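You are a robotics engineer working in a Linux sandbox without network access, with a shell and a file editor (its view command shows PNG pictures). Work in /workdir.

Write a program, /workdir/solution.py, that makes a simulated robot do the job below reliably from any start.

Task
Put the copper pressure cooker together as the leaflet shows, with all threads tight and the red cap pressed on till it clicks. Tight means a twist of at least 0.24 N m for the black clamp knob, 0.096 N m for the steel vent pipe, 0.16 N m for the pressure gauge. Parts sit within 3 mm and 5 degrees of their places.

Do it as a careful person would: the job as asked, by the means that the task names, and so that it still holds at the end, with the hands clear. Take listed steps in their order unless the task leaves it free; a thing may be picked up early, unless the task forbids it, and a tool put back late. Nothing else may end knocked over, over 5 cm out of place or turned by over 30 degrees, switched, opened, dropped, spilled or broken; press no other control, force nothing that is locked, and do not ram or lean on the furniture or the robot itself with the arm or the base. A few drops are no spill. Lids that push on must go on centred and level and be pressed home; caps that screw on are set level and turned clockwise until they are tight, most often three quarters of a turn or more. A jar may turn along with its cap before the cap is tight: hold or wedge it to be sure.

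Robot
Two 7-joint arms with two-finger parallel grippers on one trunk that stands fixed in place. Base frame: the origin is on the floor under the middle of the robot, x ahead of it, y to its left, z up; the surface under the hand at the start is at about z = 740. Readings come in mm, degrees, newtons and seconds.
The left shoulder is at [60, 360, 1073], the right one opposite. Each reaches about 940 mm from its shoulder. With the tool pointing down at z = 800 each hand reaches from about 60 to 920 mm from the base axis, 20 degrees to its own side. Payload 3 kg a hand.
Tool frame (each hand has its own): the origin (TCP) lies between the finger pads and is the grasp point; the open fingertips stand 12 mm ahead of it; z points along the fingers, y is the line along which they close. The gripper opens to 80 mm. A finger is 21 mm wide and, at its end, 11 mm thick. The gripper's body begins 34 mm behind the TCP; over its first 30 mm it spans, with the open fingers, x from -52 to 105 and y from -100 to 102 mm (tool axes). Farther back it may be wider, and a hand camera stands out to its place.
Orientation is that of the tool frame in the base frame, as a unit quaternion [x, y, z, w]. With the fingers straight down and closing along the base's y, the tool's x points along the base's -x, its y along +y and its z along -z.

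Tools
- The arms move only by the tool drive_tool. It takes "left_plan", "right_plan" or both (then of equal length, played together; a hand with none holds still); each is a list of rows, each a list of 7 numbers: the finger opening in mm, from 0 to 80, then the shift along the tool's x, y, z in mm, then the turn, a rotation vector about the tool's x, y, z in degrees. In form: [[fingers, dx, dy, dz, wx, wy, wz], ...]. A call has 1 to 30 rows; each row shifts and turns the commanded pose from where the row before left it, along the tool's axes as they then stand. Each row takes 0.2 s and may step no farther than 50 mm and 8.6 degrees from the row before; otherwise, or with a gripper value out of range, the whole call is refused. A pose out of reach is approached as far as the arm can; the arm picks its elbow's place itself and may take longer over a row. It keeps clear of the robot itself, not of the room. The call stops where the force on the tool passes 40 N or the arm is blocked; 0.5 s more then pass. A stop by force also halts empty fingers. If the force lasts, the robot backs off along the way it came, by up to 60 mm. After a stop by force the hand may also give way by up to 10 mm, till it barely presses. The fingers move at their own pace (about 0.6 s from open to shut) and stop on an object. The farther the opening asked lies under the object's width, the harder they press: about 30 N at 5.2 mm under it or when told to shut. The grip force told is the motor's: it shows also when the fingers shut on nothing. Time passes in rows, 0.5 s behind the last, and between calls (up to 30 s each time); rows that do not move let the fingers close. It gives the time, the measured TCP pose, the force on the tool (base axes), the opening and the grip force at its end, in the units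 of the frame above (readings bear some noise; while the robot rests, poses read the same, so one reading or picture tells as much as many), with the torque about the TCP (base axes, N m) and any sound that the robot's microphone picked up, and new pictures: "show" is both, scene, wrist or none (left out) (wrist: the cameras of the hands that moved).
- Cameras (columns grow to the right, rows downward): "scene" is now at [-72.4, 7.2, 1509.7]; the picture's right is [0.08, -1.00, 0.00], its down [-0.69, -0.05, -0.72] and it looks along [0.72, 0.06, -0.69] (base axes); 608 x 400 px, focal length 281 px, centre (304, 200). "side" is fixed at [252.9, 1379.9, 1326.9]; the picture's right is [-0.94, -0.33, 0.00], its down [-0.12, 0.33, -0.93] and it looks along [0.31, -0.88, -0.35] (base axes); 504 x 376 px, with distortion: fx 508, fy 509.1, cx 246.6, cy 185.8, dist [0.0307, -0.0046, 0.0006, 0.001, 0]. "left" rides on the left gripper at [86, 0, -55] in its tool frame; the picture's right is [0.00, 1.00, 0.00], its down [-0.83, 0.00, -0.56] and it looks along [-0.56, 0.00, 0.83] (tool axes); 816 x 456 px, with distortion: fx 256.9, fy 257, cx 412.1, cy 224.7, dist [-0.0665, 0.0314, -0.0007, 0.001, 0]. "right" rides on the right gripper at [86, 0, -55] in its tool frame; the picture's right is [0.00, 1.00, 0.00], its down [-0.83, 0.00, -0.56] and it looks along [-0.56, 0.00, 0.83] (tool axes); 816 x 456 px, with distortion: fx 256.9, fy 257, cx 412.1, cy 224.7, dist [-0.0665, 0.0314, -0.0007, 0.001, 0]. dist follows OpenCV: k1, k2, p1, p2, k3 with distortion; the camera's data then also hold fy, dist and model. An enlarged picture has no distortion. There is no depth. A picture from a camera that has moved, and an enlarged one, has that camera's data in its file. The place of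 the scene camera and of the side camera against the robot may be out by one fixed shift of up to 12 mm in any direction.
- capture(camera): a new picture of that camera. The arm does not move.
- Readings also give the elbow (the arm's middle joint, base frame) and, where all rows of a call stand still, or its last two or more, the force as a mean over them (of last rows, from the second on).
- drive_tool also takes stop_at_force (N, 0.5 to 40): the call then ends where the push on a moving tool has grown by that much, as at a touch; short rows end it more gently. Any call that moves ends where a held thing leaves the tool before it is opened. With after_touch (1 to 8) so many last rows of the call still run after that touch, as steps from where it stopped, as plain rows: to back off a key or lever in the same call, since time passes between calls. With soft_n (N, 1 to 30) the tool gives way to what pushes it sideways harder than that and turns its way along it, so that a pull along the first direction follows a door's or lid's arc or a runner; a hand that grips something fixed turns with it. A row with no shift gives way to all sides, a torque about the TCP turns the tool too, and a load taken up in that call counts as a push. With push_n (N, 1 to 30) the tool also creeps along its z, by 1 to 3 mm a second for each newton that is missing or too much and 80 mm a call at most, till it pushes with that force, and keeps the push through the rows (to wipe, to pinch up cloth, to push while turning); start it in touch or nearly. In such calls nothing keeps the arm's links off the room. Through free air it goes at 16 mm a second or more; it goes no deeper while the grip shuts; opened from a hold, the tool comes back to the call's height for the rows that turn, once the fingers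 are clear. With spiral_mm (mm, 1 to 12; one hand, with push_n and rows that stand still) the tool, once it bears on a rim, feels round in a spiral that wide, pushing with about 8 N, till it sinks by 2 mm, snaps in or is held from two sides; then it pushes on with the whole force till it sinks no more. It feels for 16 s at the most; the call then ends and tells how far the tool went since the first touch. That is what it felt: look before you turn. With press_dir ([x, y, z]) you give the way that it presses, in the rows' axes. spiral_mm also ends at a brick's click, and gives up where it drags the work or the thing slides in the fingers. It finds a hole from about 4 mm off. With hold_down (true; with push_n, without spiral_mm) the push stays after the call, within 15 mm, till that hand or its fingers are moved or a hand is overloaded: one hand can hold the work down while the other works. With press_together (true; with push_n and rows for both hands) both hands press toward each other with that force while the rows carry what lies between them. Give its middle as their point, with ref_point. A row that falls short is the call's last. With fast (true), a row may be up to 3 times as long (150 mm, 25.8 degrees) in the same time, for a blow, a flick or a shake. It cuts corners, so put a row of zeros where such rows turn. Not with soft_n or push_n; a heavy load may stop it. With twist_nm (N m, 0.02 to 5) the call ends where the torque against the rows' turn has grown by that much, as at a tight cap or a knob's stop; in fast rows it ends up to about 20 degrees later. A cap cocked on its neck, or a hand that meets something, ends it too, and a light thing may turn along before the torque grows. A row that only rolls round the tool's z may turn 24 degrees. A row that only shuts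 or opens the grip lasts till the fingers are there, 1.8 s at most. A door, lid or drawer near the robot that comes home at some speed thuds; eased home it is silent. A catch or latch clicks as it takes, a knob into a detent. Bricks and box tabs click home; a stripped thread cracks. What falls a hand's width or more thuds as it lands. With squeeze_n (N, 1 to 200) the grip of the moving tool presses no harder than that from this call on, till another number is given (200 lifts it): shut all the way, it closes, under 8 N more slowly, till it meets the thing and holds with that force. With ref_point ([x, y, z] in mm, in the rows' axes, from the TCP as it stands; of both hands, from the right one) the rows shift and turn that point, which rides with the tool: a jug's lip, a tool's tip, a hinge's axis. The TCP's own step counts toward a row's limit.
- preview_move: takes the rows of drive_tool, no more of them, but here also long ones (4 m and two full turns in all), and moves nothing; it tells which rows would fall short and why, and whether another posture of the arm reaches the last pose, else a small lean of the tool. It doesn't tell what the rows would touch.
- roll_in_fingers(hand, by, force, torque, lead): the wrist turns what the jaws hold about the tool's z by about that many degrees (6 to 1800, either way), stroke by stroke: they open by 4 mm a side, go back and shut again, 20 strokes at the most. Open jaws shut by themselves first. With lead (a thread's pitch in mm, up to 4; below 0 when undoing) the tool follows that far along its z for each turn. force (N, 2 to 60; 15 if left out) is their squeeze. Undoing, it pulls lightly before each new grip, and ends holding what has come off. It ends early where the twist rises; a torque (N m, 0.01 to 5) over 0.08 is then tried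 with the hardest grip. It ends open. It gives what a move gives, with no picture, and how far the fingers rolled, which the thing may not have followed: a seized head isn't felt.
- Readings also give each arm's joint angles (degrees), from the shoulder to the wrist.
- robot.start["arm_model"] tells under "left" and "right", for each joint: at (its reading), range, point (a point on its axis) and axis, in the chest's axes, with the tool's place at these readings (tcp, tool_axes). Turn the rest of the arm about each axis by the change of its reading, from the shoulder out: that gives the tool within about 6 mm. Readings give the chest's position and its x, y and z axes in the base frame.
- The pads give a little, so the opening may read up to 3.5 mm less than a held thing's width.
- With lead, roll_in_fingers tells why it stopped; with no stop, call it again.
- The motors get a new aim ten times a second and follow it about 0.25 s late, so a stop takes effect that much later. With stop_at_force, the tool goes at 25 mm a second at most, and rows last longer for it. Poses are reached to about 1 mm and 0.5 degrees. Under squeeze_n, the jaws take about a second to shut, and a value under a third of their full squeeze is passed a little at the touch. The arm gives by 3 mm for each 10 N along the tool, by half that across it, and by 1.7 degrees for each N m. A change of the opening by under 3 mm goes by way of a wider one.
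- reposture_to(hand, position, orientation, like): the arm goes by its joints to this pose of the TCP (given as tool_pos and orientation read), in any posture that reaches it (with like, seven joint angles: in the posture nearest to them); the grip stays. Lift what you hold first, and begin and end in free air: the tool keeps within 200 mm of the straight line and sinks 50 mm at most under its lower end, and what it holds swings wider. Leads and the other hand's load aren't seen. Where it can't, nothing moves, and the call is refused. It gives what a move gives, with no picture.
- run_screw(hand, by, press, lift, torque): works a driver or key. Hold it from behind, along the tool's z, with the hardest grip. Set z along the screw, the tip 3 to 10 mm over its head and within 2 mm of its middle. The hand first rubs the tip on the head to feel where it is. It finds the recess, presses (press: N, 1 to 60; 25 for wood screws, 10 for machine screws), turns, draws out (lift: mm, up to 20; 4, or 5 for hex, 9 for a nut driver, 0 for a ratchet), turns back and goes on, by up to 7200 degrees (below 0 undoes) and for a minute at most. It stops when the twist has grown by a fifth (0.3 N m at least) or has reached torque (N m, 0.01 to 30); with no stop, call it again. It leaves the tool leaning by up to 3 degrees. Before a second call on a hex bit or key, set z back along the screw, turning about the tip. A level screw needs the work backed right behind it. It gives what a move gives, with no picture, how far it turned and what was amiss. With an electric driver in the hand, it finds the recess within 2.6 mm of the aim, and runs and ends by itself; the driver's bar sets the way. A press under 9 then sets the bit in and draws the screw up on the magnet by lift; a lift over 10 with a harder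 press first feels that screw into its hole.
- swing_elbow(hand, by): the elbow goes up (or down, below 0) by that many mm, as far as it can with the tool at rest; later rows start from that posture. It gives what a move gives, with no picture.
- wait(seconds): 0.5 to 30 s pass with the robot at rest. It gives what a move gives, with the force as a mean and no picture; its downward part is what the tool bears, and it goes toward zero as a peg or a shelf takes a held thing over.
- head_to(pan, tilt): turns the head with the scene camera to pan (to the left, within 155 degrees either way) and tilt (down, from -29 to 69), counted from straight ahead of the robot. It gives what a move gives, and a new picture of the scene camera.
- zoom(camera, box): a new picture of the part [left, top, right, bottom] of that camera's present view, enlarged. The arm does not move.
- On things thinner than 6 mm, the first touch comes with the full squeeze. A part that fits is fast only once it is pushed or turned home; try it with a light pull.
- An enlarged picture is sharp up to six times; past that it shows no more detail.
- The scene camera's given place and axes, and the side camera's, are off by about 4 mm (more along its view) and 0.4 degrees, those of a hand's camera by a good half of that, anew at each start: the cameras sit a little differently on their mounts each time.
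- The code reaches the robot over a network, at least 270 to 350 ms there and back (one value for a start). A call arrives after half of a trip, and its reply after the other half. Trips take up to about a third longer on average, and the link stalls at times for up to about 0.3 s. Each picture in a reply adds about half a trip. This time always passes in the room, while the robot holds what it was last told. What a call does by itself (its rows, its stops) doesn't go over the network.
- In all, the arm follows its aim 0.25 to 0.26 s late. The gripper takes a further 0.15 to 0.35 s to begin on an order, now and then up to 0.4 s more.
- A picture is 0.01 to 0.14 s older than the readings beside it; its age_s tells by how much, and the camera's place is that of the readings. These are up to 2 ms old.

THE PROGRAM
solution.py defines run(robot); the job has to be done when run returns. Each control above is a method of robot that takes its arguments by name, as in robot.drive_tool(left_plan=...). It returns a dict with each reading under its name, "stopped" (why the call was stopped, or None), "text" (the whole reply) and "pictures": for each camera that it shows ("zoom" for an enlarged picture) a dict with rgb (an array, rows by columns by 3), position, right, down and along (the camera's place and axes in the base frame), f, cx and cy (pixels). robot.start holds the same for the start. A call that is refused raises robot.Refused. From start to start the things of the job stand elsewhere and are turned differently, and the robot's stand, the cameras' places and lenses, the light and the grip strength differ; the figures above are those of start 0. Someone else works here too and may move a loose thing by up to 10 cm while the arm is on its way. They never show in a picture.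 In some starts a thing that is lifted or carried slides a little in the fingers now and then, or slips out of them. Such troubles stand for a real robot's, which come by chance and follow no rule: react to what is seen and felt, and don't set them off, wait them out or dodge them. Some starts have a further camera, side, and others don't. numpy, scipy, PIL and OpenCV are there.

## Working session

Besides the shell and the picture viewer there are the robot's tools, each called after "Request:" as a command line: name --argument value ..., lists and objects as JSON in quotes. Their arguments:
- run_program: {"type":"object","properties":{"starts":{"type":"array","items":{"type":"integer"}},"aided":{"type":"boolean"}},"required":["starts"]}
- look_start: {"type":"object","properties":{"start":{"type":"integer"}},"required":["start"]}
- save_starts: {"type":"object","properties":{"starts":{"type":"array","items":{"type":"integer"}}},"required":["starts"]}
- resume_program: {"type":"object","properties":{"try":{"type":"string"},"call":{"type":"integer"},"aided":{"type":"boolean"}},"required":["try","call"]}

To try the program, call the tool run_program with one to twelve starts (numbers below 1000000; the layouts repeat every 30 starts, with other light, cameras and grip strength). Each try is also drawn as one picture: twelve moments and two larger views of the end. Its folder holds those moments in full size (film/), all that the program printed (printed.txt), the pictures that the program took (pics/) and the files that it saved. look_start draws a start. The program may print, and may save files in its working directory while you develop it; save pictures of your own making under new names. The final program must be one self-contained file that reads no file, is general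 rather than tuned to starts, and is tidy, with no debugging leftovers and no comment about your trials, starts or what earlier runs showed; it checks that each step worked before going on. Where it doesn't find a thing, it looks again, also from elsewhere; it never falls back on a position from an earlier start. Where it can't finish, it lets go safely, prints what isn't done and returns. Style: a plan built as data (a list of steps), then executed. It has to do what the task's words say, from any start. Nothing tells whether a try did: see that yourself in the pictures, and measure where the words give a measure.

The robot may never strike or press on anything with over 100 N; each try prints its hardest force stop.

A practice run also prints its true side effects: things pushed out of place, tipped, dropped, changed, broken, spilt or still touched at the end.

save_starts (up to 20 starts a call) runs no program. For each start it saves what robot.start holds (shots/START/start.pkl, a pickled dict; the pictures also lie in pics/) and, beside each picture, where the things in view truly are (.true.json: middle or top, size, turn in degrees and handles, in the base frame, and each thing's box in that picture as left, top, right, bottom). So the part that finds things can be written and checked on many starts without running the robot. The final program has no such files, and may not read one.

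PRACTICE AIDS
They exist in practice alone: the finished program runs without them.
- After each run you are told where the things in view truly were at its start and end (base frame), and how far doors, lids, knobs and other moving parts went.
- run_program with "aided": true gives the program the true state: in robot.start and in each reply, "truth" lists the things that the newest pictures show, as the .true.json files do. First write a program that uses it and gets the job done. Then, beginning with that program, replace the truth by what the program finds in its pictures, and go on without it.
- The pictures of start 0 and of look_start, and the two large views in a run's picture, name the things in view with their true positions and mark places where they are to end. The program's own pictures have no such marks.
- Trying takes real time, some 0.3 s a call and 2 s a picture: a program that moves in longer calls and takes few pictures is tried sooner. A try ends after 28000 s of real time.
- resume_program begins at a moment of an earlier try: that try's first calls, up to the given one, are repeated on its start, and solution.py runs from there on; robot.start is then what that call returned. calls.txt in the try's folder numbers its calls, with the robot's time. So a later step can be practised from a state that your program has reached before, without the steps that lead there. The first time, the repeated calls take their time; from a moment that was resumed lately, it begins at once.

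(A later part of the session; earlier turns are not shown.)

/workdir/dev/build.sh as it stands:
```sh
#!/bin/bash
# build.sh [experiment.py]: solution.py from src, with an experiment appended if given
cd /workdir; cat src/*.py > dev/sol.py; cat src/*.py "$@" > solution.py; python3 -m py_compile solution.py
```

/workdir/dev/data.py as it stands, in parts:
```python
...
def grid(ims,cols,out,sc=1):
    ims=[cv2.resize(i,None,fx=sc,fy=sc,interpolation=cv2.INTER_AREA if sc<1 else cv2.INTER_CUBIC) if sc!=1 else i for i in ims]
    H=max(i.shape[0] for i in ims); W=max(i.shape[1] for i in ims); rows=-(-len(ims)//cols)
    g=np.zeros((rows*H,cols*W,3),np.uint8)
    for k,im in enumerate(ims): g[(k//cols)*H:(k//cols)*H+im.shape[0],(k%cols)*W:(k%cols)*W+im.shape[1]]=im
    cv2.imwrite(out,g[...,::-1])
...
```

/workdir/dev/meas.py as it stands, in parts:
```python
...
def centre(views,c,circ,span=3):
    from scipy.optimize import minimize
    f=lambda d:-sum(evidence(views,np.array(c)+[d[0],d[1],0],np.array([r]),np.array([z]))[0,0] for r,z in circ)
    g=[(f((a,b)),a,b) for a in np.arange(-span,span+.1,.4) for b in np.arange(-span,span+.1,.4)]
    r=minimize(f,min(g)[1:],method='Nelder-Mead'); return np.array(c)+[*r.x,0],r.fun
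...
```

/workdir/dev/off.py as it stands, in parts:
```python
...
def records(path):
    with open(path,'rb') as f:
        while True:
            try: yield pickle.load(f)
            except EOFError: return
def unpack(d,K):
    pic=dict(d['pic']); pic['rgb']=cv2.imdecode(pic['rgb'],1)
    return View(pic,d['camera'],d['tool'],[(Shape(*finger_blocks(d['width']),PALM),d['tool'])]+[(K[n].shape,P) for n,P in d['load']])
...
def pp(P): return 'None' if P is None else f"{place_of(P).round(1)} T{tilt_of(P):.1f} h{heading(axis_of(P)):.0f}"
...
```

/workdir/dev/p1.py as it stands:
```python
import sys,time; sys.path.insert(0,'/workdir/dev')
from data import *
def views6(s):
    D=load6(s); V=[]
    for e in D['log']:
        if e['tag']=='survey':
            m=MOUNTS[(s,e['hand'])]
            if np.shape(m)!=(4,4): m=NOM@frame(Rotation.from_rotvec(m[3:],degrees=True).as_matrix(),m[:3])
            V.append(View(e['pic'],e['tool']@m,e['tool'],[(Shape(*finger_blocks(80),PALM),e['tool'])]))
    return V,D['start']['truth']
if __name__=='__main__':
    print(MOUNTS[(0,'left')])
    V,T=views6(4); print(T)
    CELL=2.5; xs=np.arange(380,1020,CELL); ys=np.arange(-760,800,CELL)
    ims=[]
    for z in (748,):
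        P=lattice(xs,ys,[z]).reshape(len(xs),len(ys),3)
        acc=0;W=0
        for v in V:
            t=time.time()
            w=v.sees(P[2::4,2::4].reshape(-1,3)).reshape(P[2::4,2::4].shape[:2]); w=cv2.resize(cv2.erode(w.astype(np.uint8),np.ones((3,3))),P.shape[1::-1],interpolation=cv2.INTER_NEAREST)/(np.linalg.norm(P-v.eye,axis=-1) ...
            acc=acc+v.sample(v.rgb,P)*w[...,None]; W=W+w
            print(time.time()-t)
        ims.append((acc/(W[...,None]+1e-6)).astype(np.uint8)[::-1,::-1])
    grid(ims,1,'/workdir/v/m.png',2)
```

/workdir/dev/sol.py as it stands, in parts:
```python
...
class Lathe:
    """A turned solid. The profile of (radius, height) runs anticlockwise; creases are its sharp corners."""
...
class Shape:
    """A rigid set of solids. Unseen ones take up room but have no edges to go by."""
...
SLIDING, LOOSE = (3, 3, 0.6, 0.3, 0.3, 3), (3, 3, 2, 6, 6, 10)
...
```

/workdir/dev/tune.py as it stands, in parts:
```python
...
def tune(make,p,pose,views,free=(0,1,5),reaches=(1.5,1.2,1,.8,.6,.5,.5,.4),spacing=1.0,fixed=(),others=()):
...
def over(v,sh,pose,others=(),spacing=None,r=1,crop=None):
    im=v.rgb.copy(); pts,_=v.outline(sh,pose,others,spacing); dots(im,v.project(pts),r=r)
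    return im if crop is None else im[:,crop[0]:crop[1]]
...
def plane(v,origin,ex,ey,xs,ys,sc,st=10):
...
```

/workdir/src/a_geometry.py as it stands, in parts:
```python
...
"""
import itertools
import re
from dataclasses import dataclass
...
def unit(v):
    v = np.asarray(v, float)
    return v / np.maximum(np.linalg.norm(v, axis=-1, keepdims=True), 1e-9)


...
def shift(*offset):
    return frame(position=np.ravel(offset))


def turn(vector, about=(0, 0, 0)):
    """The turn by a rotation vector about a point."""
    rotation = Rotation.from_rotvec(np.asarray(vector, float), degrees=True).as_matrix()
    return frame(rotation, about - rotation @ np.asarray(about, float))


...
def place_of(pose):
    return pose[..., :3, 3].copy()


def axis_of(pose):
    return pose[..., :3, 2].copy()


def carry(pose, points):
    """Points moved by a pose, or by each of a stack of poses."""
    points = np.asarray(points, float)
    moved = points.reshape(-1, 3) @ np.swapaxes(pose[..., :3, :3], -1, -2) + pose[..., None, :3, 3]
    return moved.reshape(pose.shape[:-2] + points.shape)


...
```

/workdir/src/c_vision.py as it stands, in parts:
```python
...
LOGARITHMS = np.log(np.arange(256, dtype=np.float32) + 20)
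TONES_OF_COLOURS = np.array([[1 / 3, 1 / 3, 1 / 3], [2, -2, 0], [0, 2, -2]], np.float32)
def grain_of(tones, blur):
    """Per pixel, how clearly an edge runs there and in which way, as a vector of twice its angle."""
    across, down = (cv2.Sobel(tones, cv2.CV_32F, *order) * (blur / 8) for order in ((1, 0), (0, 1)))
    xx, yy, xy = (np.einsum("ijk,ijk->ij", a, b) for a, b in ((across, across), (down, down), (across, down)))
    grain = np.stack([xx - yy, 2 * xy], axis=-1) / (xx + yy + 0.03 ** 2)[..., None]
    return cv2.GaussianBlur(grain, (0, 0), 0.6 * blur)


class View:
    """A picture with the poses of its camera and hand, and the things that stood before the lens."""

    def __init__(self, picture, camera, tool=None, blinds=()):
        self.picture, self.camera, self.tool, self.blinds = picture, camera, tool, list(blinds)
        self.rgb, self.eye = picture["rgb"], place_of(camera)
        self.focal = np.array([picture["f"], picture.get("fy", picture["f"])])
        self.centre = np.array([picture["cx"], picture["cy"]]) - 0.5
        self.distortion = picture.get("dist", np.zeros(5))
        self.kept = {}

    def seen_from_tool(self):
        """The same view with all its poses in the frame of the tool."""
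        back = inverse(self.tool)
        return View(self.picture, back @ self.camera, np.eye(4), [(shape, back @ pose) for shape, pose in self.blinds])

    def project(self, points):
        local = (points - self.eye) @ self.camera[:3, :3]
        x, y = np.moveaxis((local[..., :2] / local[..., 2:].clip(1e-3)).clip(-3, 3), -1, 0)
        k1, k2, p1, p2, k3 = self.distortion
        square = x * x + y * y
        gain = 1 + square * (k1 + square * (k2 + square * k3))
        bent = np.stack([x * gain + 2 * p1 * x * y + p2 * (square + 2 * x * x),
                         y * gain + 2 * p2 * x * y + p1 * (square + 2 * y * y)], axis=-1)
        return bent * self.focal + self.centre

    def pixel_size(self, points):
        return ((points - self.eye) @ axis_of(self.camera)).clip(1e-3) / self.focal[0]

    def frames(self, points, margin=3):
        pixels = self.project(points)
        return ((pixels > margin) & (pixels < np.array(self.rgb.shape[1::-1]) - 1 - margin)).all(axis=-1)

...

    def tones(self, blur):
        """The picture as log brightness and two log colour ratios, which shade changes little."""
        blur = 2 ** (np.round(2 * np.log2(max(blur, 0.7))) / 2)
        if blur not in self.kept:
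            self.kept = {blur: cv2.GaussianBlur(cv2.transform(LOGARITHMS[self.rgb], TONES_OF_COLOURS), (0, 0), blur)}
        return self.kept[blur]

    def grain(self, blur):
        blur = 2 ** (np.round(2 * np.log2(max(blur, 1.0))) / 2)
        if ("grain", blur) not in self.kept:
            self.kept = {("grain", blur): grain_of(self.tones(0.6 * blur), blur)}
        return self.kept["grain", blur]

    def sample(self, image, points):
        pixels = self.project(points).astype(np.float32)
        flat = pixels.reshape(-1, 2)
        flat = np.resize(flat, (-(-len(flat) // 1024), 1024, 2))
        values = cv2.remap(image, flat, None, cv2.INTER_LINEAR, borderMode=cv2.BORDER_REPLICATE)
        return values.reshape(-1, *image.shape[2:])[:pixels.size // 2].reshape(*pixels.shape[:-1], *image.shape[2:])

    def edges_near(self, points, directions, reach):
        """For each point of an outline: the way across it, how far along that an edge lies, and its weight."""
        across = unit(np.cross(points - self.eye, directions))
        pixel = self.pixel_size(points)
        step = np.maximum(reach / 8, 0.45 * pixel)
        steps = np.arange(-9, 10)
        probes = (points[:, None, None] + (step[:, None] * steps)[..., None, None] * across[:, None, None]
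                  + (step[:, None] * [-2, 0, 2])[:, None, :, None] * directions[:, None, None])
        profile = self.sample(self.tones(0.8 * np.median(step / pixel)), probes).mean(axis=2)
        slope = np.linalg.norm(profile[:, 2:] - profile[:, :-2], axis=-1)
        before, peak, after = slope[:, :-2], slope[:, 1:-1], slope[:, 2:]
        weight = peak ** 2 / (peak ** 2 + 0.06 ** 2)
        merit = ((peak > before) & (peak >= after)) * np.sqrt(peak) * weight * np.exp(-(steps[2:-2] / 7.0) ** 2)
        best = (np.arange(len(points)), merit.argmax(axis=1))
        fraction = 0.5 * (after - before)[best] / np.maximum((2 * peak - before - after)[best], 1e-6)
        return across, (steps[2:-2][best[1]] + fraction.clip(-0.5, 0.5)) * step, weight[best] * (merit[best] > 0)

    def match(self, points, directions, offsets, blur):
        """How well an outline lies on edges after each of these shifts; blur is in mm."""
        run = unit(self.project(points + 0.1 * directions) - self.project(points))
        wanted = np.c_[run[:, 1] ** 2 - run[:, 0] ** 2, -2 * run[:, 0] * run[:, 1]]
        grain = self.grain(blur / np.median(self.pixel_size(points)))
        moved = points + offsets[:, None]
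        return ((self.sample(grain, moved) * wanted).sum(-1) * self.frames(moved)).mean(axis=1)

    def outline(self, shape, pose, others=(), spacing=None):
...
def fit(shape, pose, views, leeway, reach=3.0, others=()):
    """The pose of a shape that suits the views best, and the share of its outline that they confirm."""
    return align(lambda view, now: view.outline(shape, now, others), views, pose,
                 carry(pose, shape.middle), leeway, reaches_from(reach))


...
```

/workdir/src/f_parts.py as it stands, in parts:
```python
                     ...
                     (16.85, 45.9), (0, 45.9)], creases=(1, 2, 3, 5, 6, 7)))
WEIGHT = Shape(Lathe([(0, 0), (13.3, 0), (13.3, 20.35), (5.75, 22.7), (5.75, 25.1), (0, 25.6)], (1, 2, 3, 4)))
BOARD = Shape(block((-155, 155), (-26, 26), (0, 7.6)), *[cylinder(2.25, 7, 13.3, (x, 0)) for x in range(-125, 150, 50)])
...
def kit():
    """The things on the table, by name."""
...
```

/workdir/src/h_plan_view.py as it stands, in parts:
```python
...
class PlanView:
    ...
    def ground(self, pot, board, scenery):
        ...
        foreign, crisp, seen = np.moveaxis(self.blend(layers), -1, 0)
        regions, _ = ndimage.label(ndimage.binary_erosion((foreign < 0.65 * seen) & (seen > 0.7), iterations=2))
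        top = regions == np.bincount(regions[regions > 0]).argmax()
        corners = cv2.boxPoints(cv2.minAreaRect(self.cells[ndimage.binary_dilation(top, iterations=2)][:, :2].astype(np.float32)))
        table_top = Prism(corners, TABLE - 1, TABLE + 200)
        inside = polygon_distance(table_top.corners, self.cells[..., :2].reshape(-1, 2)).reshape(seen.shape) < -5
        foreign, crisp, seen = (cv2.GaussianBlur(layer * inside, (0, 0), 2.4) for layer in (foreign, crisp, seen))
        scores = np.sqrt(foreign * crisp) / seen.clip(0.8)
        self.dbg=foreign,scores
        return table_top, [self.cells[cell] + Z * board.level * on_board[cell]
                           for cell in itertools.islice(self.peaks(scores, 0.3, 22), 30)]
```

```bash
cd /workdir && cat runs/024_start4/log.txt; cat dev/data.py; cat dev/tune.py | head -80; cat dev/mont.py
```

```text
[6s c5 cpu2]   calib True [ 86.   -0.2 -55.8]
[14s c10 cpu3]   calib True [ 83.6   1.7 -55.9]
[44s c27 cpu8]   large pot [776.7  38.5 738.8] T0.1 y-90.2
[44s c27 cpu10]   large ring [699.2 343.5 740.4] T0.3 y0.0
[44s c27 cpu14]   large lid [ 726.2 -271.6  740. ] T0.2 y-16.5
[44s c27 cpu15]   large insert [ 922.2 -133.1  739.7] T0.2 y0.0
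[44s c27 cpu17]   large trivet [871.4 244.8 739.9] T0.2 y45.2
[44s c27 cpu21]   large board [629.9  39.3 738.5] T0.1 y-90.2
[44s c27 cpu25]   large leaflet [1026.8   46.   739.9] T0.0 y6.9
[78s c31 cpu49]   id [827.5 365.  740. ] first knob [818.5 361.9 741. ] T0.0 y20.0 mid [818.5 361.9 750.3] s0.76 tone 0.4
[105s c35 cpu72]   id [587.5 195.  740. ] weight [578.2 204.9 754.2] T90.0 y-51.0 mid [585.9 194.7 754.2] s0.71 tone 0.1
[136s c39 cpu90]   id [682.5 302.5 740. ] second knob [677.8 302.1 741.2] T0.0 y-5.8 mid [677.8 302.1 750.4] s0.83 tone 0.4
[161s c43 cpu102]   id [595. 130. 740.] cap [596.2 129.9 745.8] T27.8 y179.9 mid [592.5 129.9 752.9] s0.79 tone 0.7
[175s c44 cpu102]    ! swing_elbow ['left hand out of reach, approached as far as the arm can: row 1']
[182s c48 cpu112]   id [632.5 -80.  747.6] gauge [628.6 -85.4 748.8] T0.0 y0.0 mid [628.6 -85.4 771.8] s0.71 tone 0.2
[201s c52 cpu117]   id [695. 370. 740.] vent pipe [692.6 368.9 741. ] T0.0 y0.0 mid [692.6 368.9 756.9] s0.42 tone 0.2
[201s c52 cpu117] mem 257
import sys,pickle; sys.path.insert(0,'/workdir/dev')
from sol import *
np.set_printoptions(precision=2, suppress=True, linewidth=200)
NOM=frame(Rotation.from_euler('xyz',[-34.2,0,90],degrees=True).as_matrix(),[85.6,0,-54.4])
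MOUNTS=pickle.load(open('/workdir/dev/mounts.pkl','rb'))
def told(pic):
    return frame(Rotation.from_matrix(np.array([pic['right'],pic['down'],pic['along']]).T).as_matrix(),pic['position'])@inverse(NOM)
def tools(E):
    d=np.median([np.r_[turn_of(e['pose']@inverse(told(e['pic']))),place_of(e['pose'])-place_of(told(e['pic']))] for e in E],0)
    for e in E:
        t=told(e['pic']); e['tool']=shift(d[3:])@turn(d[:3],place_of(t))@t
    return d
def load6(s):
    D=pickle.load(open(f'/workdir/runs/006_start{s}/log.pkl','rb'))
    for h in ('left','right'): tools([e for e in D['log'] if e['hand']==h])
    return D
def grid(ims,cols,out,sc=1):
    ims=[cv2.resize(i,None,fx=sc,fy=sc,interpolation=cv2.INTER_AREA if sc<1 else cv2.INTER_CUBIC) if sc!=1 else i for i in ims]
    H=max(i.shape[0] for i in ims); W=max(i.shape[1] for i in ims); rows=-(-len(ims)//cols)
    g=np.zeros((rows*H,cols*W,3),np.uint8)
    for k,im in enumerate(ims): g[(k//cols)*H:(k//cols)*H+im.shape[0],(k%cols)*W:(k%cols)*W+im.shape[1]]=im
    cv2.imwrite(out,g[...,::-1])
def dots(im,px,col=(0,255,0),r=1):
    for p in px:
        if np.abs(p).max()<5000: cv2.circle(im,tuple(np.round(p*16).astype(int)),int(r*16),col,-1,cv2.LINE_AA,4)
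    return im
def load7(path='/workdir/runs/007_start0/log.pkl'):
    D=pickle.load(open(path,'rb')); out=[]
    for e in D['log']:
        v=View(dict(rgb=e['rgb'],f=e['focal'][0],fy=e['focal'][1],cx=e['c'][0]+.5,cy=e['c'][1]+.5),e['camera'],e['tool'],[(Shape(*finger_blocks(e['width']),block((-35,35),(-102,102),(-100,-34))),e['tool'])])
        v.tag=e['tag']; v.at=np.array(e['centre'],float); out.append(v)
    return out
def label(im,t):
    im=im.copy(); cv2.putText(im,str(t),(4,22),0,0.8,(255,255,0),2); return im
from data import *
from scipy.spatial import cKDTree
def tune(make,p,pose,views,free=(0,1,5),reaches=(1.5,1.2,1,.8,.6,.5,.5,.4),spacing=1.0,fixed=(),others=()):
    p=dict(p); names=[k for k in p if k not in fixed]; p0=dict(p)
    for reach in reaches:
        sh=make(**p); A=[];b=[];W=[]
        pert=[make(**{**p,k:p[k]+.1}) for k in names]
        for v in views:
            pts,d=v.outline(sh,pose,others,spacing)
            if len(pts)<5: continue
            a,o,w=v.edges_near(pts,d,reach); cols=[]
            for s2 in pert:
                q,_=v.outline(s2,pose,others,spacing); dist,i=cKDTree(q).query(pts); cols.append(np.where(dist<.25,((q[i]-pts)*a).sum(1)/.1,0))
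            G=np.c_[a,np.radians(np.cross(pts-place_of(pose),a))][:,list(free)]
            A.append(np.c_[G,np.array(cols).T]); b.append(o); W.append(w)
        A,b,W=map(np.concatenate,(A,b,W)); x=np.zeros(A.shape[1])
        for _ in range(6):
            t=W/(1+((b-A@x)/(.35*reach))**2)**2
            x=np.linalg.solve(A.T@(t[:,None]*A)+1.0*np.eye(len(x))*np.r_[[.01]*len(free),[1]*len(names)],A.T@(t*b))
        ch=np.zeros(6); ch[list(free)]=x[:len(free)]; pose=shift(ch[:3])@turn(ch[3:],place_of(pose))@pose
        for k,dx in zip(names,x[len(free):]): p[k]+=dx
    sd=np.sqrt(np.diag(np.linalg.inv(A.T@(t[:,None]*A)+1e-3*np.eye(len(x)))))[len(free):]*.5
    print({k:round(float(v),2) for k,v in p.items()},'weak:',[k for k,s in zip(names,sd) if s>.3]); print(place_of(pose),turn_of(pose),'support',np.mean(W*(np.abs(b-A@x)<.3)).round(2))
    return p,pose
def over(v,sh,pose,others=(),spacing=None,r=1,crop=None):
    im=v.rgb.copy(); pts,_=v.outline(sh,pose,others,spacing); dots(im,v.project(pts),r=r)
    return im if crop is None else im[:,crop[0]:crop[1]]
def lathe(prof,creases=(),at=(0,0)): return Lathe(prof,creases,at)
def plane(v,origin,ex,ey,xs,ys,sc,st=10):
    gx=np.arange(xs[0],xs[1],1/sc); gy=np.arange(ys[1],ys[0],-1/sc)
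    P=np.array(origin)+gx[None,:,None]*np.array(ex)+gy[:,None,None]*np.array(ey)
    im=v.sample(v.rgb,P).copy()
    for x in np.arange(np.ceil(xs[0]/st)*st,xs[1],st):
        c=int((x-xs[0])*sc); im[::4,c]=(0,255,255); cv2.putText(im,'%d'%x,(c+1,im.shape[0]-3),0,0.36,(255,255,0))
    for y in np.arange(np.ceil(ys[0]/st)*st,ys[1],st):
        r=min(int((ys[1]-y)*sc),im.shape[0]-1); im[r,::4]=(0,255,255); cv2.putText(im,'%d'%y,(1,r-2),0,0.36,(255,255,0))
    return im
def profile(v,c,xs,ys,sc,st=5):
    ex=unit(np.cross(Z,v.eye-c)); return plane(v,c,ex,Z,xs,ys,sc,st)
import sys, cv2, numpy as np
# usage: mont.py out cols scale files...
out, cols, sc = sys.argv[1], int(sys.argv[2]), float(sys.argv[3])
ims=[]
for f in sys.argv[4:]:
    im=cv2.imread(f); im=cv2.resize(im,None,fx=sc,fy=sc,interpolation=cv2.INTER_AREA if sc<1 else cv2.INTER_CUBIC)
    cv2.putText(im,'/'.join(f.split('/')[-3:]).replace('/pics','')[-34:],(3,14),0,0.45,(0,255,255),1); ims.append(im)
H=max(i.shape[0] for i in ims); W=max(i.shape[1] for i in ims)
rows=(len(ims)+cols-1)//cols
g=np.zeros((rows*H,cols*W,3),np.uint8)
for k,im in enumerate(ims): g[(k//cols)*H:(k//cols)*H+im.shape[0],(k%cols)*W:(k%cols)*W+im.shape[1]]=im
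cv2.imwrite(out,g)
```

View /workdir/runs/024_start4/d0035_id_weight.jpg

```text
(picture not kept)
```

```bash
cd /workdir && python3 - <<'E'
import re
def sub(path,a,b):
    s=open(path).read(); assert s.count(a)==1,(path,a,s.count(a)); open(path,'w').write(s.replace(a,b))
sub('src/h_plan_view.py',"        self.dbg=foreign,scores\n","")
sub('src/a_geometry.py',"import itertools\n","import functools\nimport itertools\n")
sub('src/c_vision.py',"""        self.kept = {}

    def seen""","""
    def seen""")
sub('src/c_vision.py','''        local = (points - self.eye) @ self.camera[:3, :3]
        x, y = np.moveaxis((local[..., :2] / local[..., 2:].clip(1e-3)).clip(-3, 3), -1, 0)
        k1, k2, p1, p2, k3 = self.distortion
        square = x * x + y * y
        gain = 1 + square * (k1 + square * (k2 + square * k3))
        bent = np.stack([x * gain + 2 * p1 * x * y + p2 * (square + 2 * x * x),
                         y * gain + 2 * p2 * x * y + p1 * (square + 2 * y * y)], axis=-1)
        return bent * self.focal + self.centre
''','''        local = self.camera[:3, :3].T @ (points - self.eye).reshape(-1, 3).T
        x, y = (local[:2] / local[2].clip(1e-3)).clip(-3, 3)
        if np.any(self.distortion):
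            k1, k2, p1, p2, k3 = self.distortion
            square = x * x + y * y
            gain = 1 + square * (k1 + square * (k2 + square * k3))
            x, y = x * gain + 2 * p1 * x * y + p2 * (square + 2 * x * x), y * gain + 2 * p2 * x * y + p1 * (square + 2 * y * y)
        return np.stack([x * self.focal[0] + self.centre[0], y * self.focal[1] + self.centre[1]], -1).reshape(*points.shape[:-1], 2)
''')
sub('src/c_vision.py','''    def tones(self, blur):
        """The picture as log brightness and two log colour ratios, which shade changes little."""
        blur = 2 ** (np.round(2 * np.log2(max(blur, 0.7))) / 2)
        if blur not in self.kept:
            self.kept = {blur: cv2.GaussianBlur(cv2.transform(LOGARITHMS[self.rgb], TONES_OF_COLOURS), (0, 0), blur)}
        return self.kept[blur]

    def grain(self, blur):
        blur = 2 ** (np.round(2 * np.log2(max(blur, 1.0))) / 2)
        if ("grain", blur) not in self.kept:
            self.kept = {("grain", blur): grain_of(self.tones(0.6 * blur), blur)}
        return self.kept["grain", blur]
''','''    @functools.lru_cache(12)
    def tones(self, blur):
        """The picture as log brightness and two log colour ratios, which shade changes little."""
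        return cv2.GaussianBlur(cv2.transform(LOGARITHMS[self.rgb], TONES_OF_COLOURS), (0, 0), blur)

    @functools.lru_cache(4)
    def grain(self, blur):
        return np.pad(grain_of(self.tones(0.6 * blur), blur)[3:-3, 3:-3], ((3, 3), (3, 3), (0, 0)))
''')
sub('src/c_vision.py','''class View:''','''def half_octave(blur):
    return 2 ** (round(2 * np.log2(blur)) / 2)


class View:''')
sub('src/c_vision.py',"self.tones(0.8 * np.median(step / pixel))","self.tones(half_octave(max(0.8 * np.median(step / pixel), 0.7)))")
sub('src/c_vision.py','''        grain = self.grain(blur / np.median(self.pixel_size(points)))
        moved = points + offsets[:, None]
        return ((self.sample(grain, moved) * wanted).sum(-1) * self.frames(moved)).mean(axis=1)
''','''        grain = self.grain(half_octave(max(blur / np.median(self.pixel_size(points)), 1)))
        return self.sample(grain, points + offsets[:, None]).reshape(len(offsets), -1) @ wanted.ravel() / len(points)
''')
sub('src/f_parts.py','''WEIGHT = Shape(Lathe([(0, 0), (13.3, 0), (13.3, 20.35), (5.75, 22.7), (5.75, 25.1), (0, 25.6)], (1, 2, 3, 4)))''',
'''WEIGHT = Shape(Lathe([(0, 13.8), (4, 13.8), (5.3, 0), (13.3, 0), (13.3, 15), (13.3, 20.35), (4.2, 22.3), (5.75, 23.4), (5.75, 25.1),
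                      (0, 25.6)], creases=(2, 3, 4, 5, 8)))''')
E
dev/build.sh; cat > dev/t1.py <<'E'
from off import *
from tune import *
R=[r for r in records('/workdir/runs/024_start4/views.pkl') if r['tag']=='identify']
r=R[1]; K=kit(); V=[unpack(d,K) for d in r['views']]
P=R[2]['poses']['weight']; P=P@shift(0,0,20.35)@turn(Y*180)
P,s=fit(WEIGHT,P,V,LOOSE); print(pp(P),s)
def mk(g,h,hn,rn,h2,r2,h3,h4,R): return Shape(Lathe([(0, 13.8), (4, 13.8), (5.3, 0), (R, 0), (R, g), (R, h), (rn, hn), (r2, h2), (r2, h3),(0, h4)], creases=(2, 3, 4, 5, 8)))
p,P=tune(mk,dict(g=15,h=20.35,hn=22.3,rn=4.2,h2=23.4,r2=5.75,h3=25.1,h4=25.6,R=13.3),P,V,free=(0,1,2,3,4,5))
ims=[]
for v in V:
    ex=unit(np.cross(axis_of(P),v.eye-place_of(P)))
    ims.append(plane(v,place_of(P),ex,axis_of(P),(-18,18),(-6,32),14,5))
    c=v.project(carry(P,[0,0,12.])).astype(int)
    o=over(v,mk(**p),P,r=.8); ims.append(cv2.resize(o[max(c[1]-120,0):c[1]+120,c[0]-120:c[0]+120],None,fx=2.2,fy=2.2))
grid(ims,4,'/workdir/v/m.png',.8)
E
cd dev && python3 t1.py
```

```text
[590.4 188.6 753.9] T88.6 h127 0.7842222452163696
{'g': 14.54, 'h': 20.42, 'hn': 21.8, 'rn': 4.81, 'h2': 23.41, 'r2': 5.69, 'h3': 25.18, 'h4': 25.6, 'R': 13.11} weak: ['hn', 'rn', 'h2', 'h4']
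[590.36 188.68 754.44] [-41.44 -82.63 -41.63] support 0.81
```

View /workdir/v/m.png

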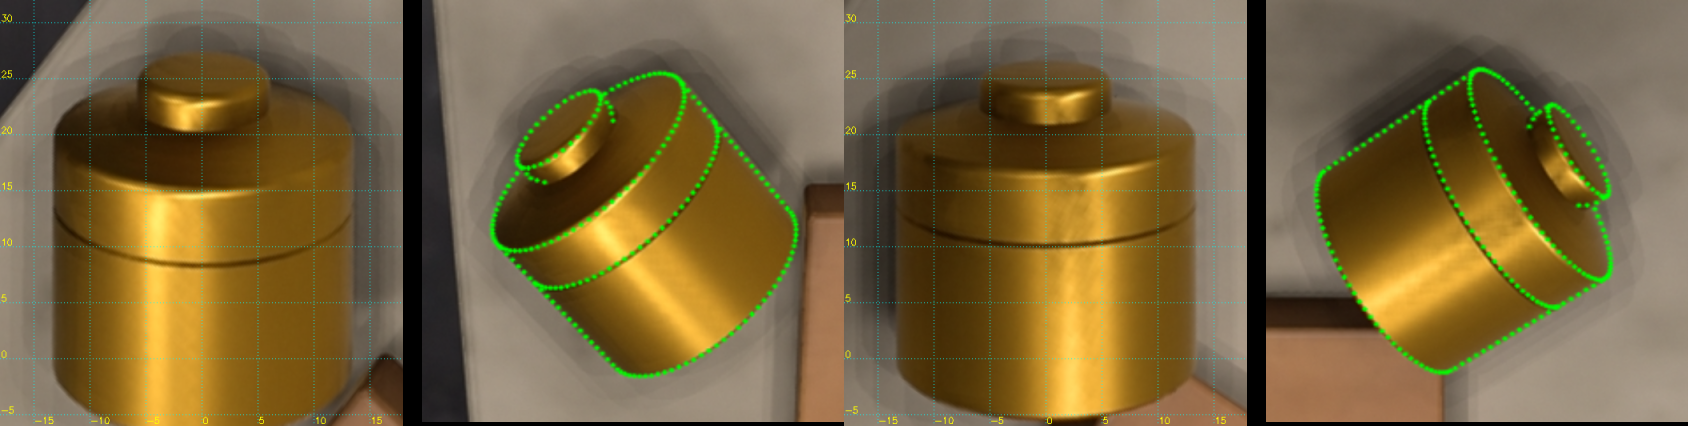

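```bash
cd /workdir && python3 - <<'E'
def sub(path,a,b):
    s=open(path).read(); assert s.count(a)==1,(path,a,s.count(a)); open(path,'w').write(s.replace(a,b))
sub('src/f_parts.py','''WEIGHT = Shape(Lathe([(0, 13.8), (4, 13.8), (5.3, 0), (13.3, 0), (13.3, 15), (13.3, 20.35), (4.2, 22.3), (5.75, 23.4), (5.75, 25.1),
                      (0, 25.6)], creases=(2, 3, 4, 5, 8)))''','''WEIGHT = Shape(Lathe([(0, 13.8), (4, 13.8), (5.3, 0), (13.2, 0), (13.2, 14.5), (13.2, 20.4), (5.7, 22.7), (5.7, 25.15),
                      (0, 25.6)], creases=(2, 3, 4, 5, 6, 7)))''')
E
dev/build.sh; cat > dev/t1.py <<'E'
from off import *
from tune import *
R=[r for r in records('/workdir/runs/024_start4/views.pkl')]
K=kit(); ims=[]
for i,n in ((5,'vent pipe'),(4,'gauge'),(3,'cap')):
    V=[unpack(d,K) for d in R[i]['views']]; P=R[-1]['poses'][n]
    for v in V:
        c=v.project(carry(P,K[n].shape.middle)).astype(int)
        o=over(v,K[n].shape,P,r=.6); ims.append(cv2.resize(o[max(c[1]-130,0):c[1]+130,c[0]-110:c[0]+110],None,fx=2,fy=2))
grid(ims,6,'/workdir/v/m.png',.7)
E
cd dev && python3 t1.py
```

```text
(no output)
```

View /workdir/v/m.png

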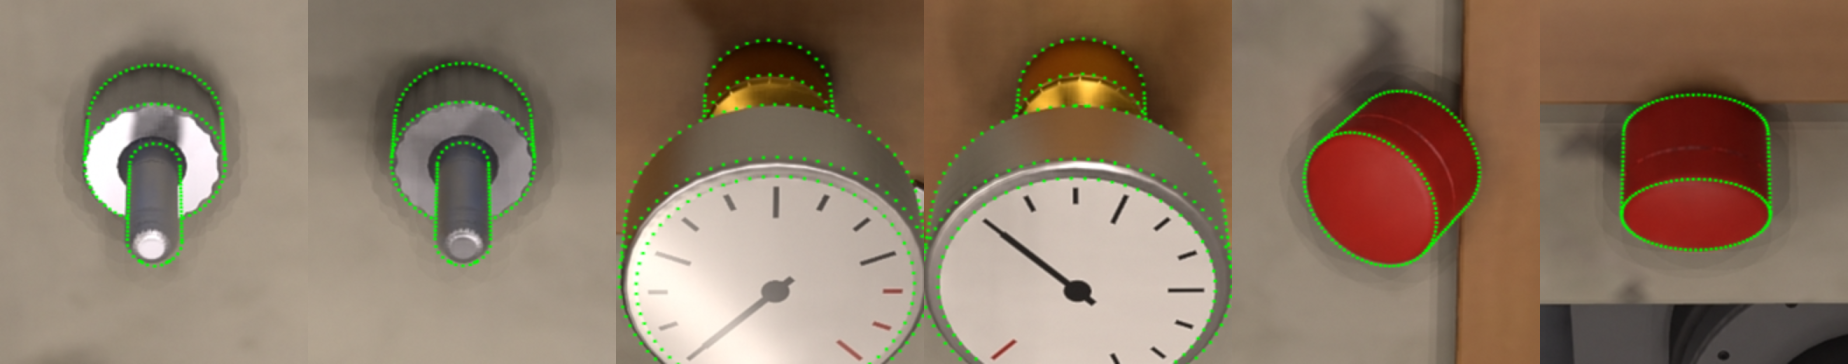

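```bash
cd /workdir && ls dev; sed -n 1,140p dev/x.py | cut -c1-260
```

```text
big6.pkl
build.sh
cal0.py
cal1.py
cal2.py
cal3.py
data.py
e1.py
e10.py
e11.py
e12.py
e13.py
e14.py
e2.py
e3.py
e4.py
e5.py
e6.py
e7.py
e8.py
e9.py
fing.py
fing2.py
flines.pkl
fpts.pkl
lib0.py
lm.py
m1.py
m2.py
m3.py
meas.py
mont.py
mounts.pkl
off.py
p1.py
p2.py
p3.py
p4.py
p5.py
p6.py
pr.sh
r1.py
sol.py
spy.py
t1.py
tune.py
util.py
x.py

# ---- experiment helpers
NAMES={'pot':'pot','trivet':'trivet','insert':'insert','ring':'ring','lid':'lid','weight':'weight','pipe':'vent pipe','cap':'cap','gauge':'gauge'}
def from_truth(cell,truth):
    kn=['left knob','right knob']
    for t in truth:
        k=t['name'].split()[-1]
        n=kn.pop(0) if k=='knob' else NAMES.get(k)
        if n: cell.parts[n].pose=standing((*t['centre'][:2],t['foot_top_z'][0]),t['yaw'])
    cell.parts['board'].pose=shift(-147,0,0)@cell.parts['pot'].pose
NPIC=[0]
def show(views,things,tag):
    ims=[]
    for v in views:
        im=np.ascontiguousarray(v.rgb.copy())
        for sh,pose in things:
            for p in v.project(v.outline(sh,pose,[t for t in things if t[1] is not pose])[0]): cv2.circle(im,tuple(np.round(p*16).astype(int)),16,(0,255,0),-1,cv2.LINE_AA,4)
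        ims.append(cv2.resize(im,(816,456)))
    NPIC[0]+=1; cv2.imwrite('d%03d_%s.jpg'%(NPIC[0],tag.replace(' ','_')),np.hstack(ims)[...,::-1])
def pp(P): return f"{place_of(P)} tilt {turn_of(swing(Z,axis_of(P)))[:2]} yaw {heading(P[:3,0]):.1f}"
def start(robot):
    cell=Cell(robot)
    for a in cell.arms:
        cell.park(a); cell.travel(a,hand_pose((600,a.side*400,1000))); cell.cameras[a].calibrate(); cell.park(a)
    return cell
def options(cell,part,goal,rise=0,arms=None):
    best=(np.inf,)
    for g in sorted(part.grips,key=lambda g:g.cost):
        if g.cost>=best[0]: break
        for a in arms or cell.arms:
            P=part.pose@part.turns@g.pose; c=cell.pose_costs(a,P,g.width+2*GRIP_GAP)
            if not np.isfinite(c.min()): continue
            for r in np.arange(0,rise+.1,2)[::1] if rise<10 else np.arange(rise-16,rise,2):
                Q=raised(goal,r)@part.turns@g.pose; d=cell.pose_costs(a,Q,g.width+5,but=[part])
                if g.cost+c.min()+d.min()+r/4<best[0]: best=(g.cost+c.min()+d.min()+r/4,a,g,c.argmin(),d.argmin(),r)
    print(part.name,'option',best[0],best[1].name,pp(best[2].pose),best[3:]); return best[1:]
def look_fit(cell,a,part,lee,reach,views,tag,pts=None):
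    views.append(cell.cameras[a].look(carry(part.pose,part.points) if pts is None else pts))
    part.pose,s=fit(part.shape,part.pose,views,lee,reach,cell.scenery([part])); print('  fit',part.name,tag,pp(part.pose),round(s,2)); return s
def held(cell,a,tag=''):
    part,hold=cell.loads[a]; v=cell.cameras[a].look(carry(a.pose@hold,part.points))
    P,s=fit(part.shape,v.tool@hold,[v],(1.5,1.5,1.5,3,3,3),2.5); h2=inverse(v.tool)@P
    print('  held',part.name,tag,'change',place_of(h2)-place_of(hold),turn_of(h2@inverse(hold)),round(s,2),'w',a.width); cell.loads[a]=(part,h2); show([v],[(part.shape,P)],'held'+tag); return h2
def pick(cell,a,part,g,i):
    cell.use(a); part.pose=part.pose@part.turns[i]; a.opening=OPEN; views=[]
    cell.travel(a,raised(part.pose@g.pose,110)); look_fit(cell,a,part,(3,3,.5,.5,.5,3),4,views,'high')
    a.opening=g.width+2*GRIP_GAP
    a.move(raised(part.pose@g.pose,40)); look_fit(cell,a,part,(3,3,.5,.5,.5,3),2,views,'low'); show(views,[(part.shape,part.pose)],'pick')
    T=part.pose@g.pose; a.settle(raised(T,20),.6); r=a.move(raised(a.aim,-20),5,stop_at_force=8); a.settle(T); say(a,'down',r)
    r=a.set_fingers(SHUT); say(a,'shut',r)
    cell.loads[a]=(part,inverse(a.pose)@part.pose)
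    r=a.move(raised(a.aim,30),8); a.hold_still(4); say(a,'lifted',r); held(cell,a)
def hover(cell,a,goal_fn,j,height,base,pts_fn):
    part,hold=cell.loads[a]; views=[]
    cell.travel(a,raised(goal_fn()@part.turns[j]@inverse(hold),height+50))
    sc=cell.scenery([base])
    for h in (height,None):
        v=cell.cameras[a].look(pts_fn()); v.blinds.append((part.shape,v.tool@hold)); views.append(v)
        if h is None: v=cell.cameras[a].look(); v.blinds.append((part.shape,v.tool@hold)); views.append(v)
        base.pose,s=fit(base.shape,base.pose,views,(2,2,.5,.3,.3,1.5),2.5,sc); print('  fit',base.name,pp(base.pose),round(s,2))
        if h is None: hold=held(cell,a,'hover')
        T=raised(goal_fn()@part.turns[j]@inverse(hold),height); a.move(T); a.settle(T)
    show(views,[(base.shape,base.pose),(part.shape,views[-1].tool@hold)],'hover'); say(a,'hover'); print('   part-goal',place_of(a.pose@hold)-place_of(goal_fn()))
def release(cell,a,gap=5):
    part,hold=cell.loads.pop(a); part.pose=a.pose@hold
    r=a.set_fingers(a.width+gap); say(a,'open',r); r=a.move(raised(a.aim,60),10); say(a,'up',r); a.opening=OPEN
def inspect_(cell,a,part,goal,tag):
    views=[]; a,poses=cell.viewpoints(part,2,cell.arms); cell.use(a); a.opening=OPEN
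    for T in poses: cell.travel(a,T); views.append(cell.cameras[a].look(carry(goal,part.points)))
    P,s=fit(part.shape,part.pose,views,(3,3,3,3,3,4),4,cell.scenery([part])); part.pose=P
    print('CHECK',part.name,tag,pp(P),'vs goal',place_of(P)-place_of(goal),round(s,2)); show(views,[(part.shape,P)]+cell.scenery([part])[:1],'check')
def resume(robot,start=0):
    s0=pickle.load(open(f'/workdir/shots/{start}/start.pkl','rb'))
    print('start keys',[k for k in robot.start if not k.startswith(('left_','right_'))])
    for k,v in s0.items():
        if k not in robot.start or (k=='pictures'): robot.start[k]=v
    cell=Cell(robot)
    for a in cell.arms:
        a.opening=OPEN; cell.cameras[a].calibrate(); print(a.name,'mount',place_of(cell.cameras[a].mount))
    return cell
def truth(cell,cam='scene',only=None):
    T=cell.link.call('capture',camera=cam)['truth']
    for t in T:
        if only and any(o in t['name'] for o in only): print('   TRUTH',{k:v for k,v in t.items() if k not in ('box',)})
    return T
def quick(robot,start=0):
    s0=pickle.load(open(f'/workdir/shots/{start}/start.pkl','rb'))
    for k,v in s0.items():
        if k not in robot.start or (k=='pictures'): robot.start[k]=v
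    return Cell(robot)
def tr(cell,*only):
    return ' | '.join(f"{t['name'].split()[-1]} {t['centre']} y{t['yaw']} t{t['tilt']} z{t['foot_top_z']}" for t in cell.link.readings['truth'] if any(o in t['name'] for o in only)).replace('.0','')
def extra(r): return [l for l in r['text'].splitlines() if not l.startswith(('left_','right_','time_s','chest','head','left joints allow','right joints allow'))]
def mean_torque(a,n=5):
    T=[]
    for _ in range(n): a.link.call('wait',seconds=.5); T.append(a.reading('wrist_torque'))
    return np.mean(T,0),np.std(T,0)
def mate(cell,a,base,top,yaw=0,lean=0,push=6,off=(0,0,0)):
    part,hold=cell.loads[a]
    at=lambda:carry(base.pose,top)
    def over(h):
        T=hand_pose((0,0,0),yaw,lean); T[:3,3]+=at()+Z*h-place_of(T@hold)+off; return T
    cell.travel(a,over(22)); a.hold_still(2)
    pts=at()+lattice((-25,25),(-25,25),(-18,3))
    v=cell.cameras[a].look(pts); v2=cell.cameras[a].look()
    hold=held(cell,a,'over')
    for w in (v,v2): w.blinds.append((part.shape,w.tool@hold))
    base.pose,s=fit(base.shape,base.pose,[v,v2],(2,2,.5,.3,.3,1),2.5,cell.scenery([base])); print('  ',base.name,pp(base.pose),s)
    show([v,v2],[(base.shape,base.pose),(part.shape,v.tool@hold)],'mate')
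    a.move(over(4),8); a.settle(over(4),.4); rel=lambda:place_of(a.pose@hold)-at(); print('  hover',rel())
    r=a.move(raised(a.aim,-30),1,stop_at_force=4); print('  touch',rel(),a.force,extra(r)[:1])
    if push:
        r=a.hold_still(4,push_n=push,spiral_mm=3,press_dir=list(-Z@a.aim[:3,:3])); print('  spiral',rel(),a.force,extra(r))
    return rel
def strokes(cell,a,centre,total,width,rel,lead,names,span=240,squeeze=10,twist=.1,step=24):
    done=0; yaw0=a.aim.copy()
    while done<total-1:
        ang=min(span,total-done); n=int(np.ceil(ang/step))
        start=a.aim; P=[start@turn(Z*ang*k/n) for k in range(1,n+1)]
        a.opening=SHUT; r=a.follow(P+[P[-1]],twist_nm=twist,squeeze_n=squeeze)
        got=wrap(heading(start[:3,0])-heading(a.pose[:3,0])-ang/2)+ang/2; done+=got
        print(f"  t={a.link.readings['time_s']} turned {got:.0f} tot {done:.0f} rel",rel(),'F',a.force,'T',a.reading('wrist_torque'),a.width,a.reading('grip_force'),tr(cell,*names),extra(r)[:1])
        a.opening=width+8; 
        start=raised(start,-lead*got/360); n=int(np.ceil(got/step))
        a.follow([a.aim]*4+[a.aim@turn(-Z*got*k/n) for k in range(1,n+1)]+[start,start])
        a.set_fingers(SHUT,squeeze_n=squeeze); a.hold_still(3)
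        if r['stopped']: return True
    return False
def tighten(cell,a,twist,names,rate=1.0,rows=28):
    a.opening=SHUT; a.hold_still(5,squeeze_n=200); start=a.pose; T0=mean_torque(a,3)[0]
    r=a.follow([a.aim@turn(Z*rate*k) for k in range(1,rows+1)],twist_nm=twist)
    print('  tighten',wrap(heading(start[:3,0])-heading(a.pose[:3,0])).round(1),'T0',T0,'T',a.reading('wrist_torque'),*mean_torque(a),a.width,a.reading('grip_force'),tr(cell,*names),extra(r))
    return r['stopped']
def restore(robot,potxy=(742,145),yaw=-89):
    cell=quick(robot); P=cell.parts
    from_truth(cell,__import__('json').load(open('/workdir/shots/0/pics/000_scene.true.json'))['things'])
    pot,lid=P['pot'],P['lid']; pot.pose=standing((*potxy,740),yaw)
    for n,z in (('trivet',4.7),('insert',21.3),('ring',89.8),('lid',94)): P[n].pose=raised(pot.pose,z)
    P['left knob'].pose=pot.pose@shift(-110,0,104.7); P['right knob'].pose=pot.pose@shift(110,0,104.7)
    return cell
```

```bash
cd /workdir && python3 - <<'E'
import json
d=json.load(open(sorted(__import__('glob').glob('shots/1/pics/*scene.true.json'))[0]))
print(type(d)); 
for t in (d if isinstance(d,list) else d.get('things',d)): print(json.dumps(t)[:260])
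E
ls shots/1 shots/1/pics; cat dev/p4.py | head -40 | cut -c1-220
```

```text
<class 'dict'>
{"name": "copper cooker pot", "centre": [740.0, 4.0, 800.0], "size": [252.0, 181.0, 120.0], "yaw": -90.0, "tilt": 0, "foot_top_z": [740.0, 860.0], "box": [267, 174, 325, 214]}
{"name": "cross trivet", "centre": [855.0, 217.0, 748.0], "size": [134.0, 134.0, 16.0], "yaw": -29.0, "tilt": 0, "foot_top_z": [740.0, 756.0], "box": [241, 177, 264, 195]}
{"name": "steel steamer insert", "centre": [890.0, -174.0, 771.0], "size": [144.0, 144.0, 62.0], "yaw": -70.0, "tilt": 0, "foot_top_z": [740.0, 802.0], "box": [317, 167, 346, 190]}
{"name": "blue sealing ring", "centre": [690.0, 284.0, 745.0], "size": [171.0, 171.0, 11.0], "yaw": -91.0, "tilt": 0, "foot_top_z": [740.0, 751.0], "box": [212, 197, 252, 227]}
{"name": "steel cooker lid", "centre": [710.0, -353.0, 764.0], "size": [250.0, 180.0, 49.0], "yaw": 131.0, "tilt": 0, "foot_top_z": [740.0, 789.0], "handles": [[710.0, -353.0, 781.0]], "box": [355, 191, 396, 219]}
{"name": "brass valve weight", "centre": [593.0, -21.0, 761.0], "size": [27.0, 27.0, 26.0], "yaw": -90.0, "tilt": 0, "foot_top_z": [748.0, 774.0], "box": [299, 220, 306, 228]}
{"name": "black clamp knob", "centre": [647.0, 198.0, 751.0], "size": [36.0, 36.0, 19.0], "yaw": -77.0, "tilt": 8, "foot_top_z": [738.0, 764.0], "box": [247, 213, 255, 220]}
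{"name": "black clamp knob", "centre": [700.0, 274.0, 749.0], "size": [36.0, 36.0, 19.0], "yaw": -87.0, "tilt": 0, "foot_top_z": [740.0, 759.0], "box": [231, 205, 239, 212]}
{"name": "steel vent pipe", "centre": [580.0, -215.0, 756.0], "size": [20.0, 20.0, 32.0], "yaw": 50.0, "tilt": 0, "foot_top_z": [740.0, 772.0]}
{"name": "red safety cap", "centre": [543.0, 73.0, 748.0], "size": [21.0, 21.0, 16.0], "yaw": -126.0, "tilt": 0, "foot_top_z": [740.0, 756.0]}
{"name": "pressure gauge", "centre": [543.0, -168.0, 763.0], "size": [38.0, 38.0, 46.0], "yaw": 154.0, "tilt": 0, "foot_top_z": [740.0, 786.0], "box": [336, 225, 346, 238]}
shots/1:
pics
start.pkl

shots/1/pics:
000_left.json
000_left.png
000_left.true.json
000_right.json
000_right.png
000_right.true.json
000_scene.json
000_scene.png
000_scene.true.json
000_side.json
000_side.png
000_side.true.json
from p1 import *
B=pickle.load(open('/workdir/dev/big6.pkl','rb')); ims=[]
for s in (0,1,2,3,4,17):
    K=kit(); V,T=views6(s); pv=PlanView(V)
    for n,P in B[s].items(): K[n].pose=P
    t=time.time()
    G=pv.guesses(K['leaflet'],(pv.cells[...,0]>K['pot'].pose[0,3]+180)&(np.abs(pv.cells[...,1]-K['pot'].pose[1,3])<250)); 
    g=G[0]; near=sorted(V,key=lambda v:np.linalg.norm(v.eye-place_of(g)))[:4]
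    P,sup=fit(LEAFLET,g,near,(4,4,.5,.3,.3,4),5); K['leaflet'].pose=P
    things=[(p.shape,p.pose) for p in K.values() if p.pose is not None]
    top,C=pv.ground(K['pot'],K['board'],things); print(top.corners.round().tolist(),time.time()-t)
    small=np.array([t['centre'] for t in T if max(t['size'])<60])
    f,sc=pv.dbg
    print([(round(float(sc[c]),2),round(float(flat_distance(small,pv.cells[c]).min()))) for c in itertools.islice(pv.peaks(sc,.3,22),14)])
    ims.append(np.repeat((sc.clip(0,1)*255).astype(np.uint8)[::-1,::-1,None],3,2))
grid(ims,2,'/workdir/v/m.png',1.1)
```

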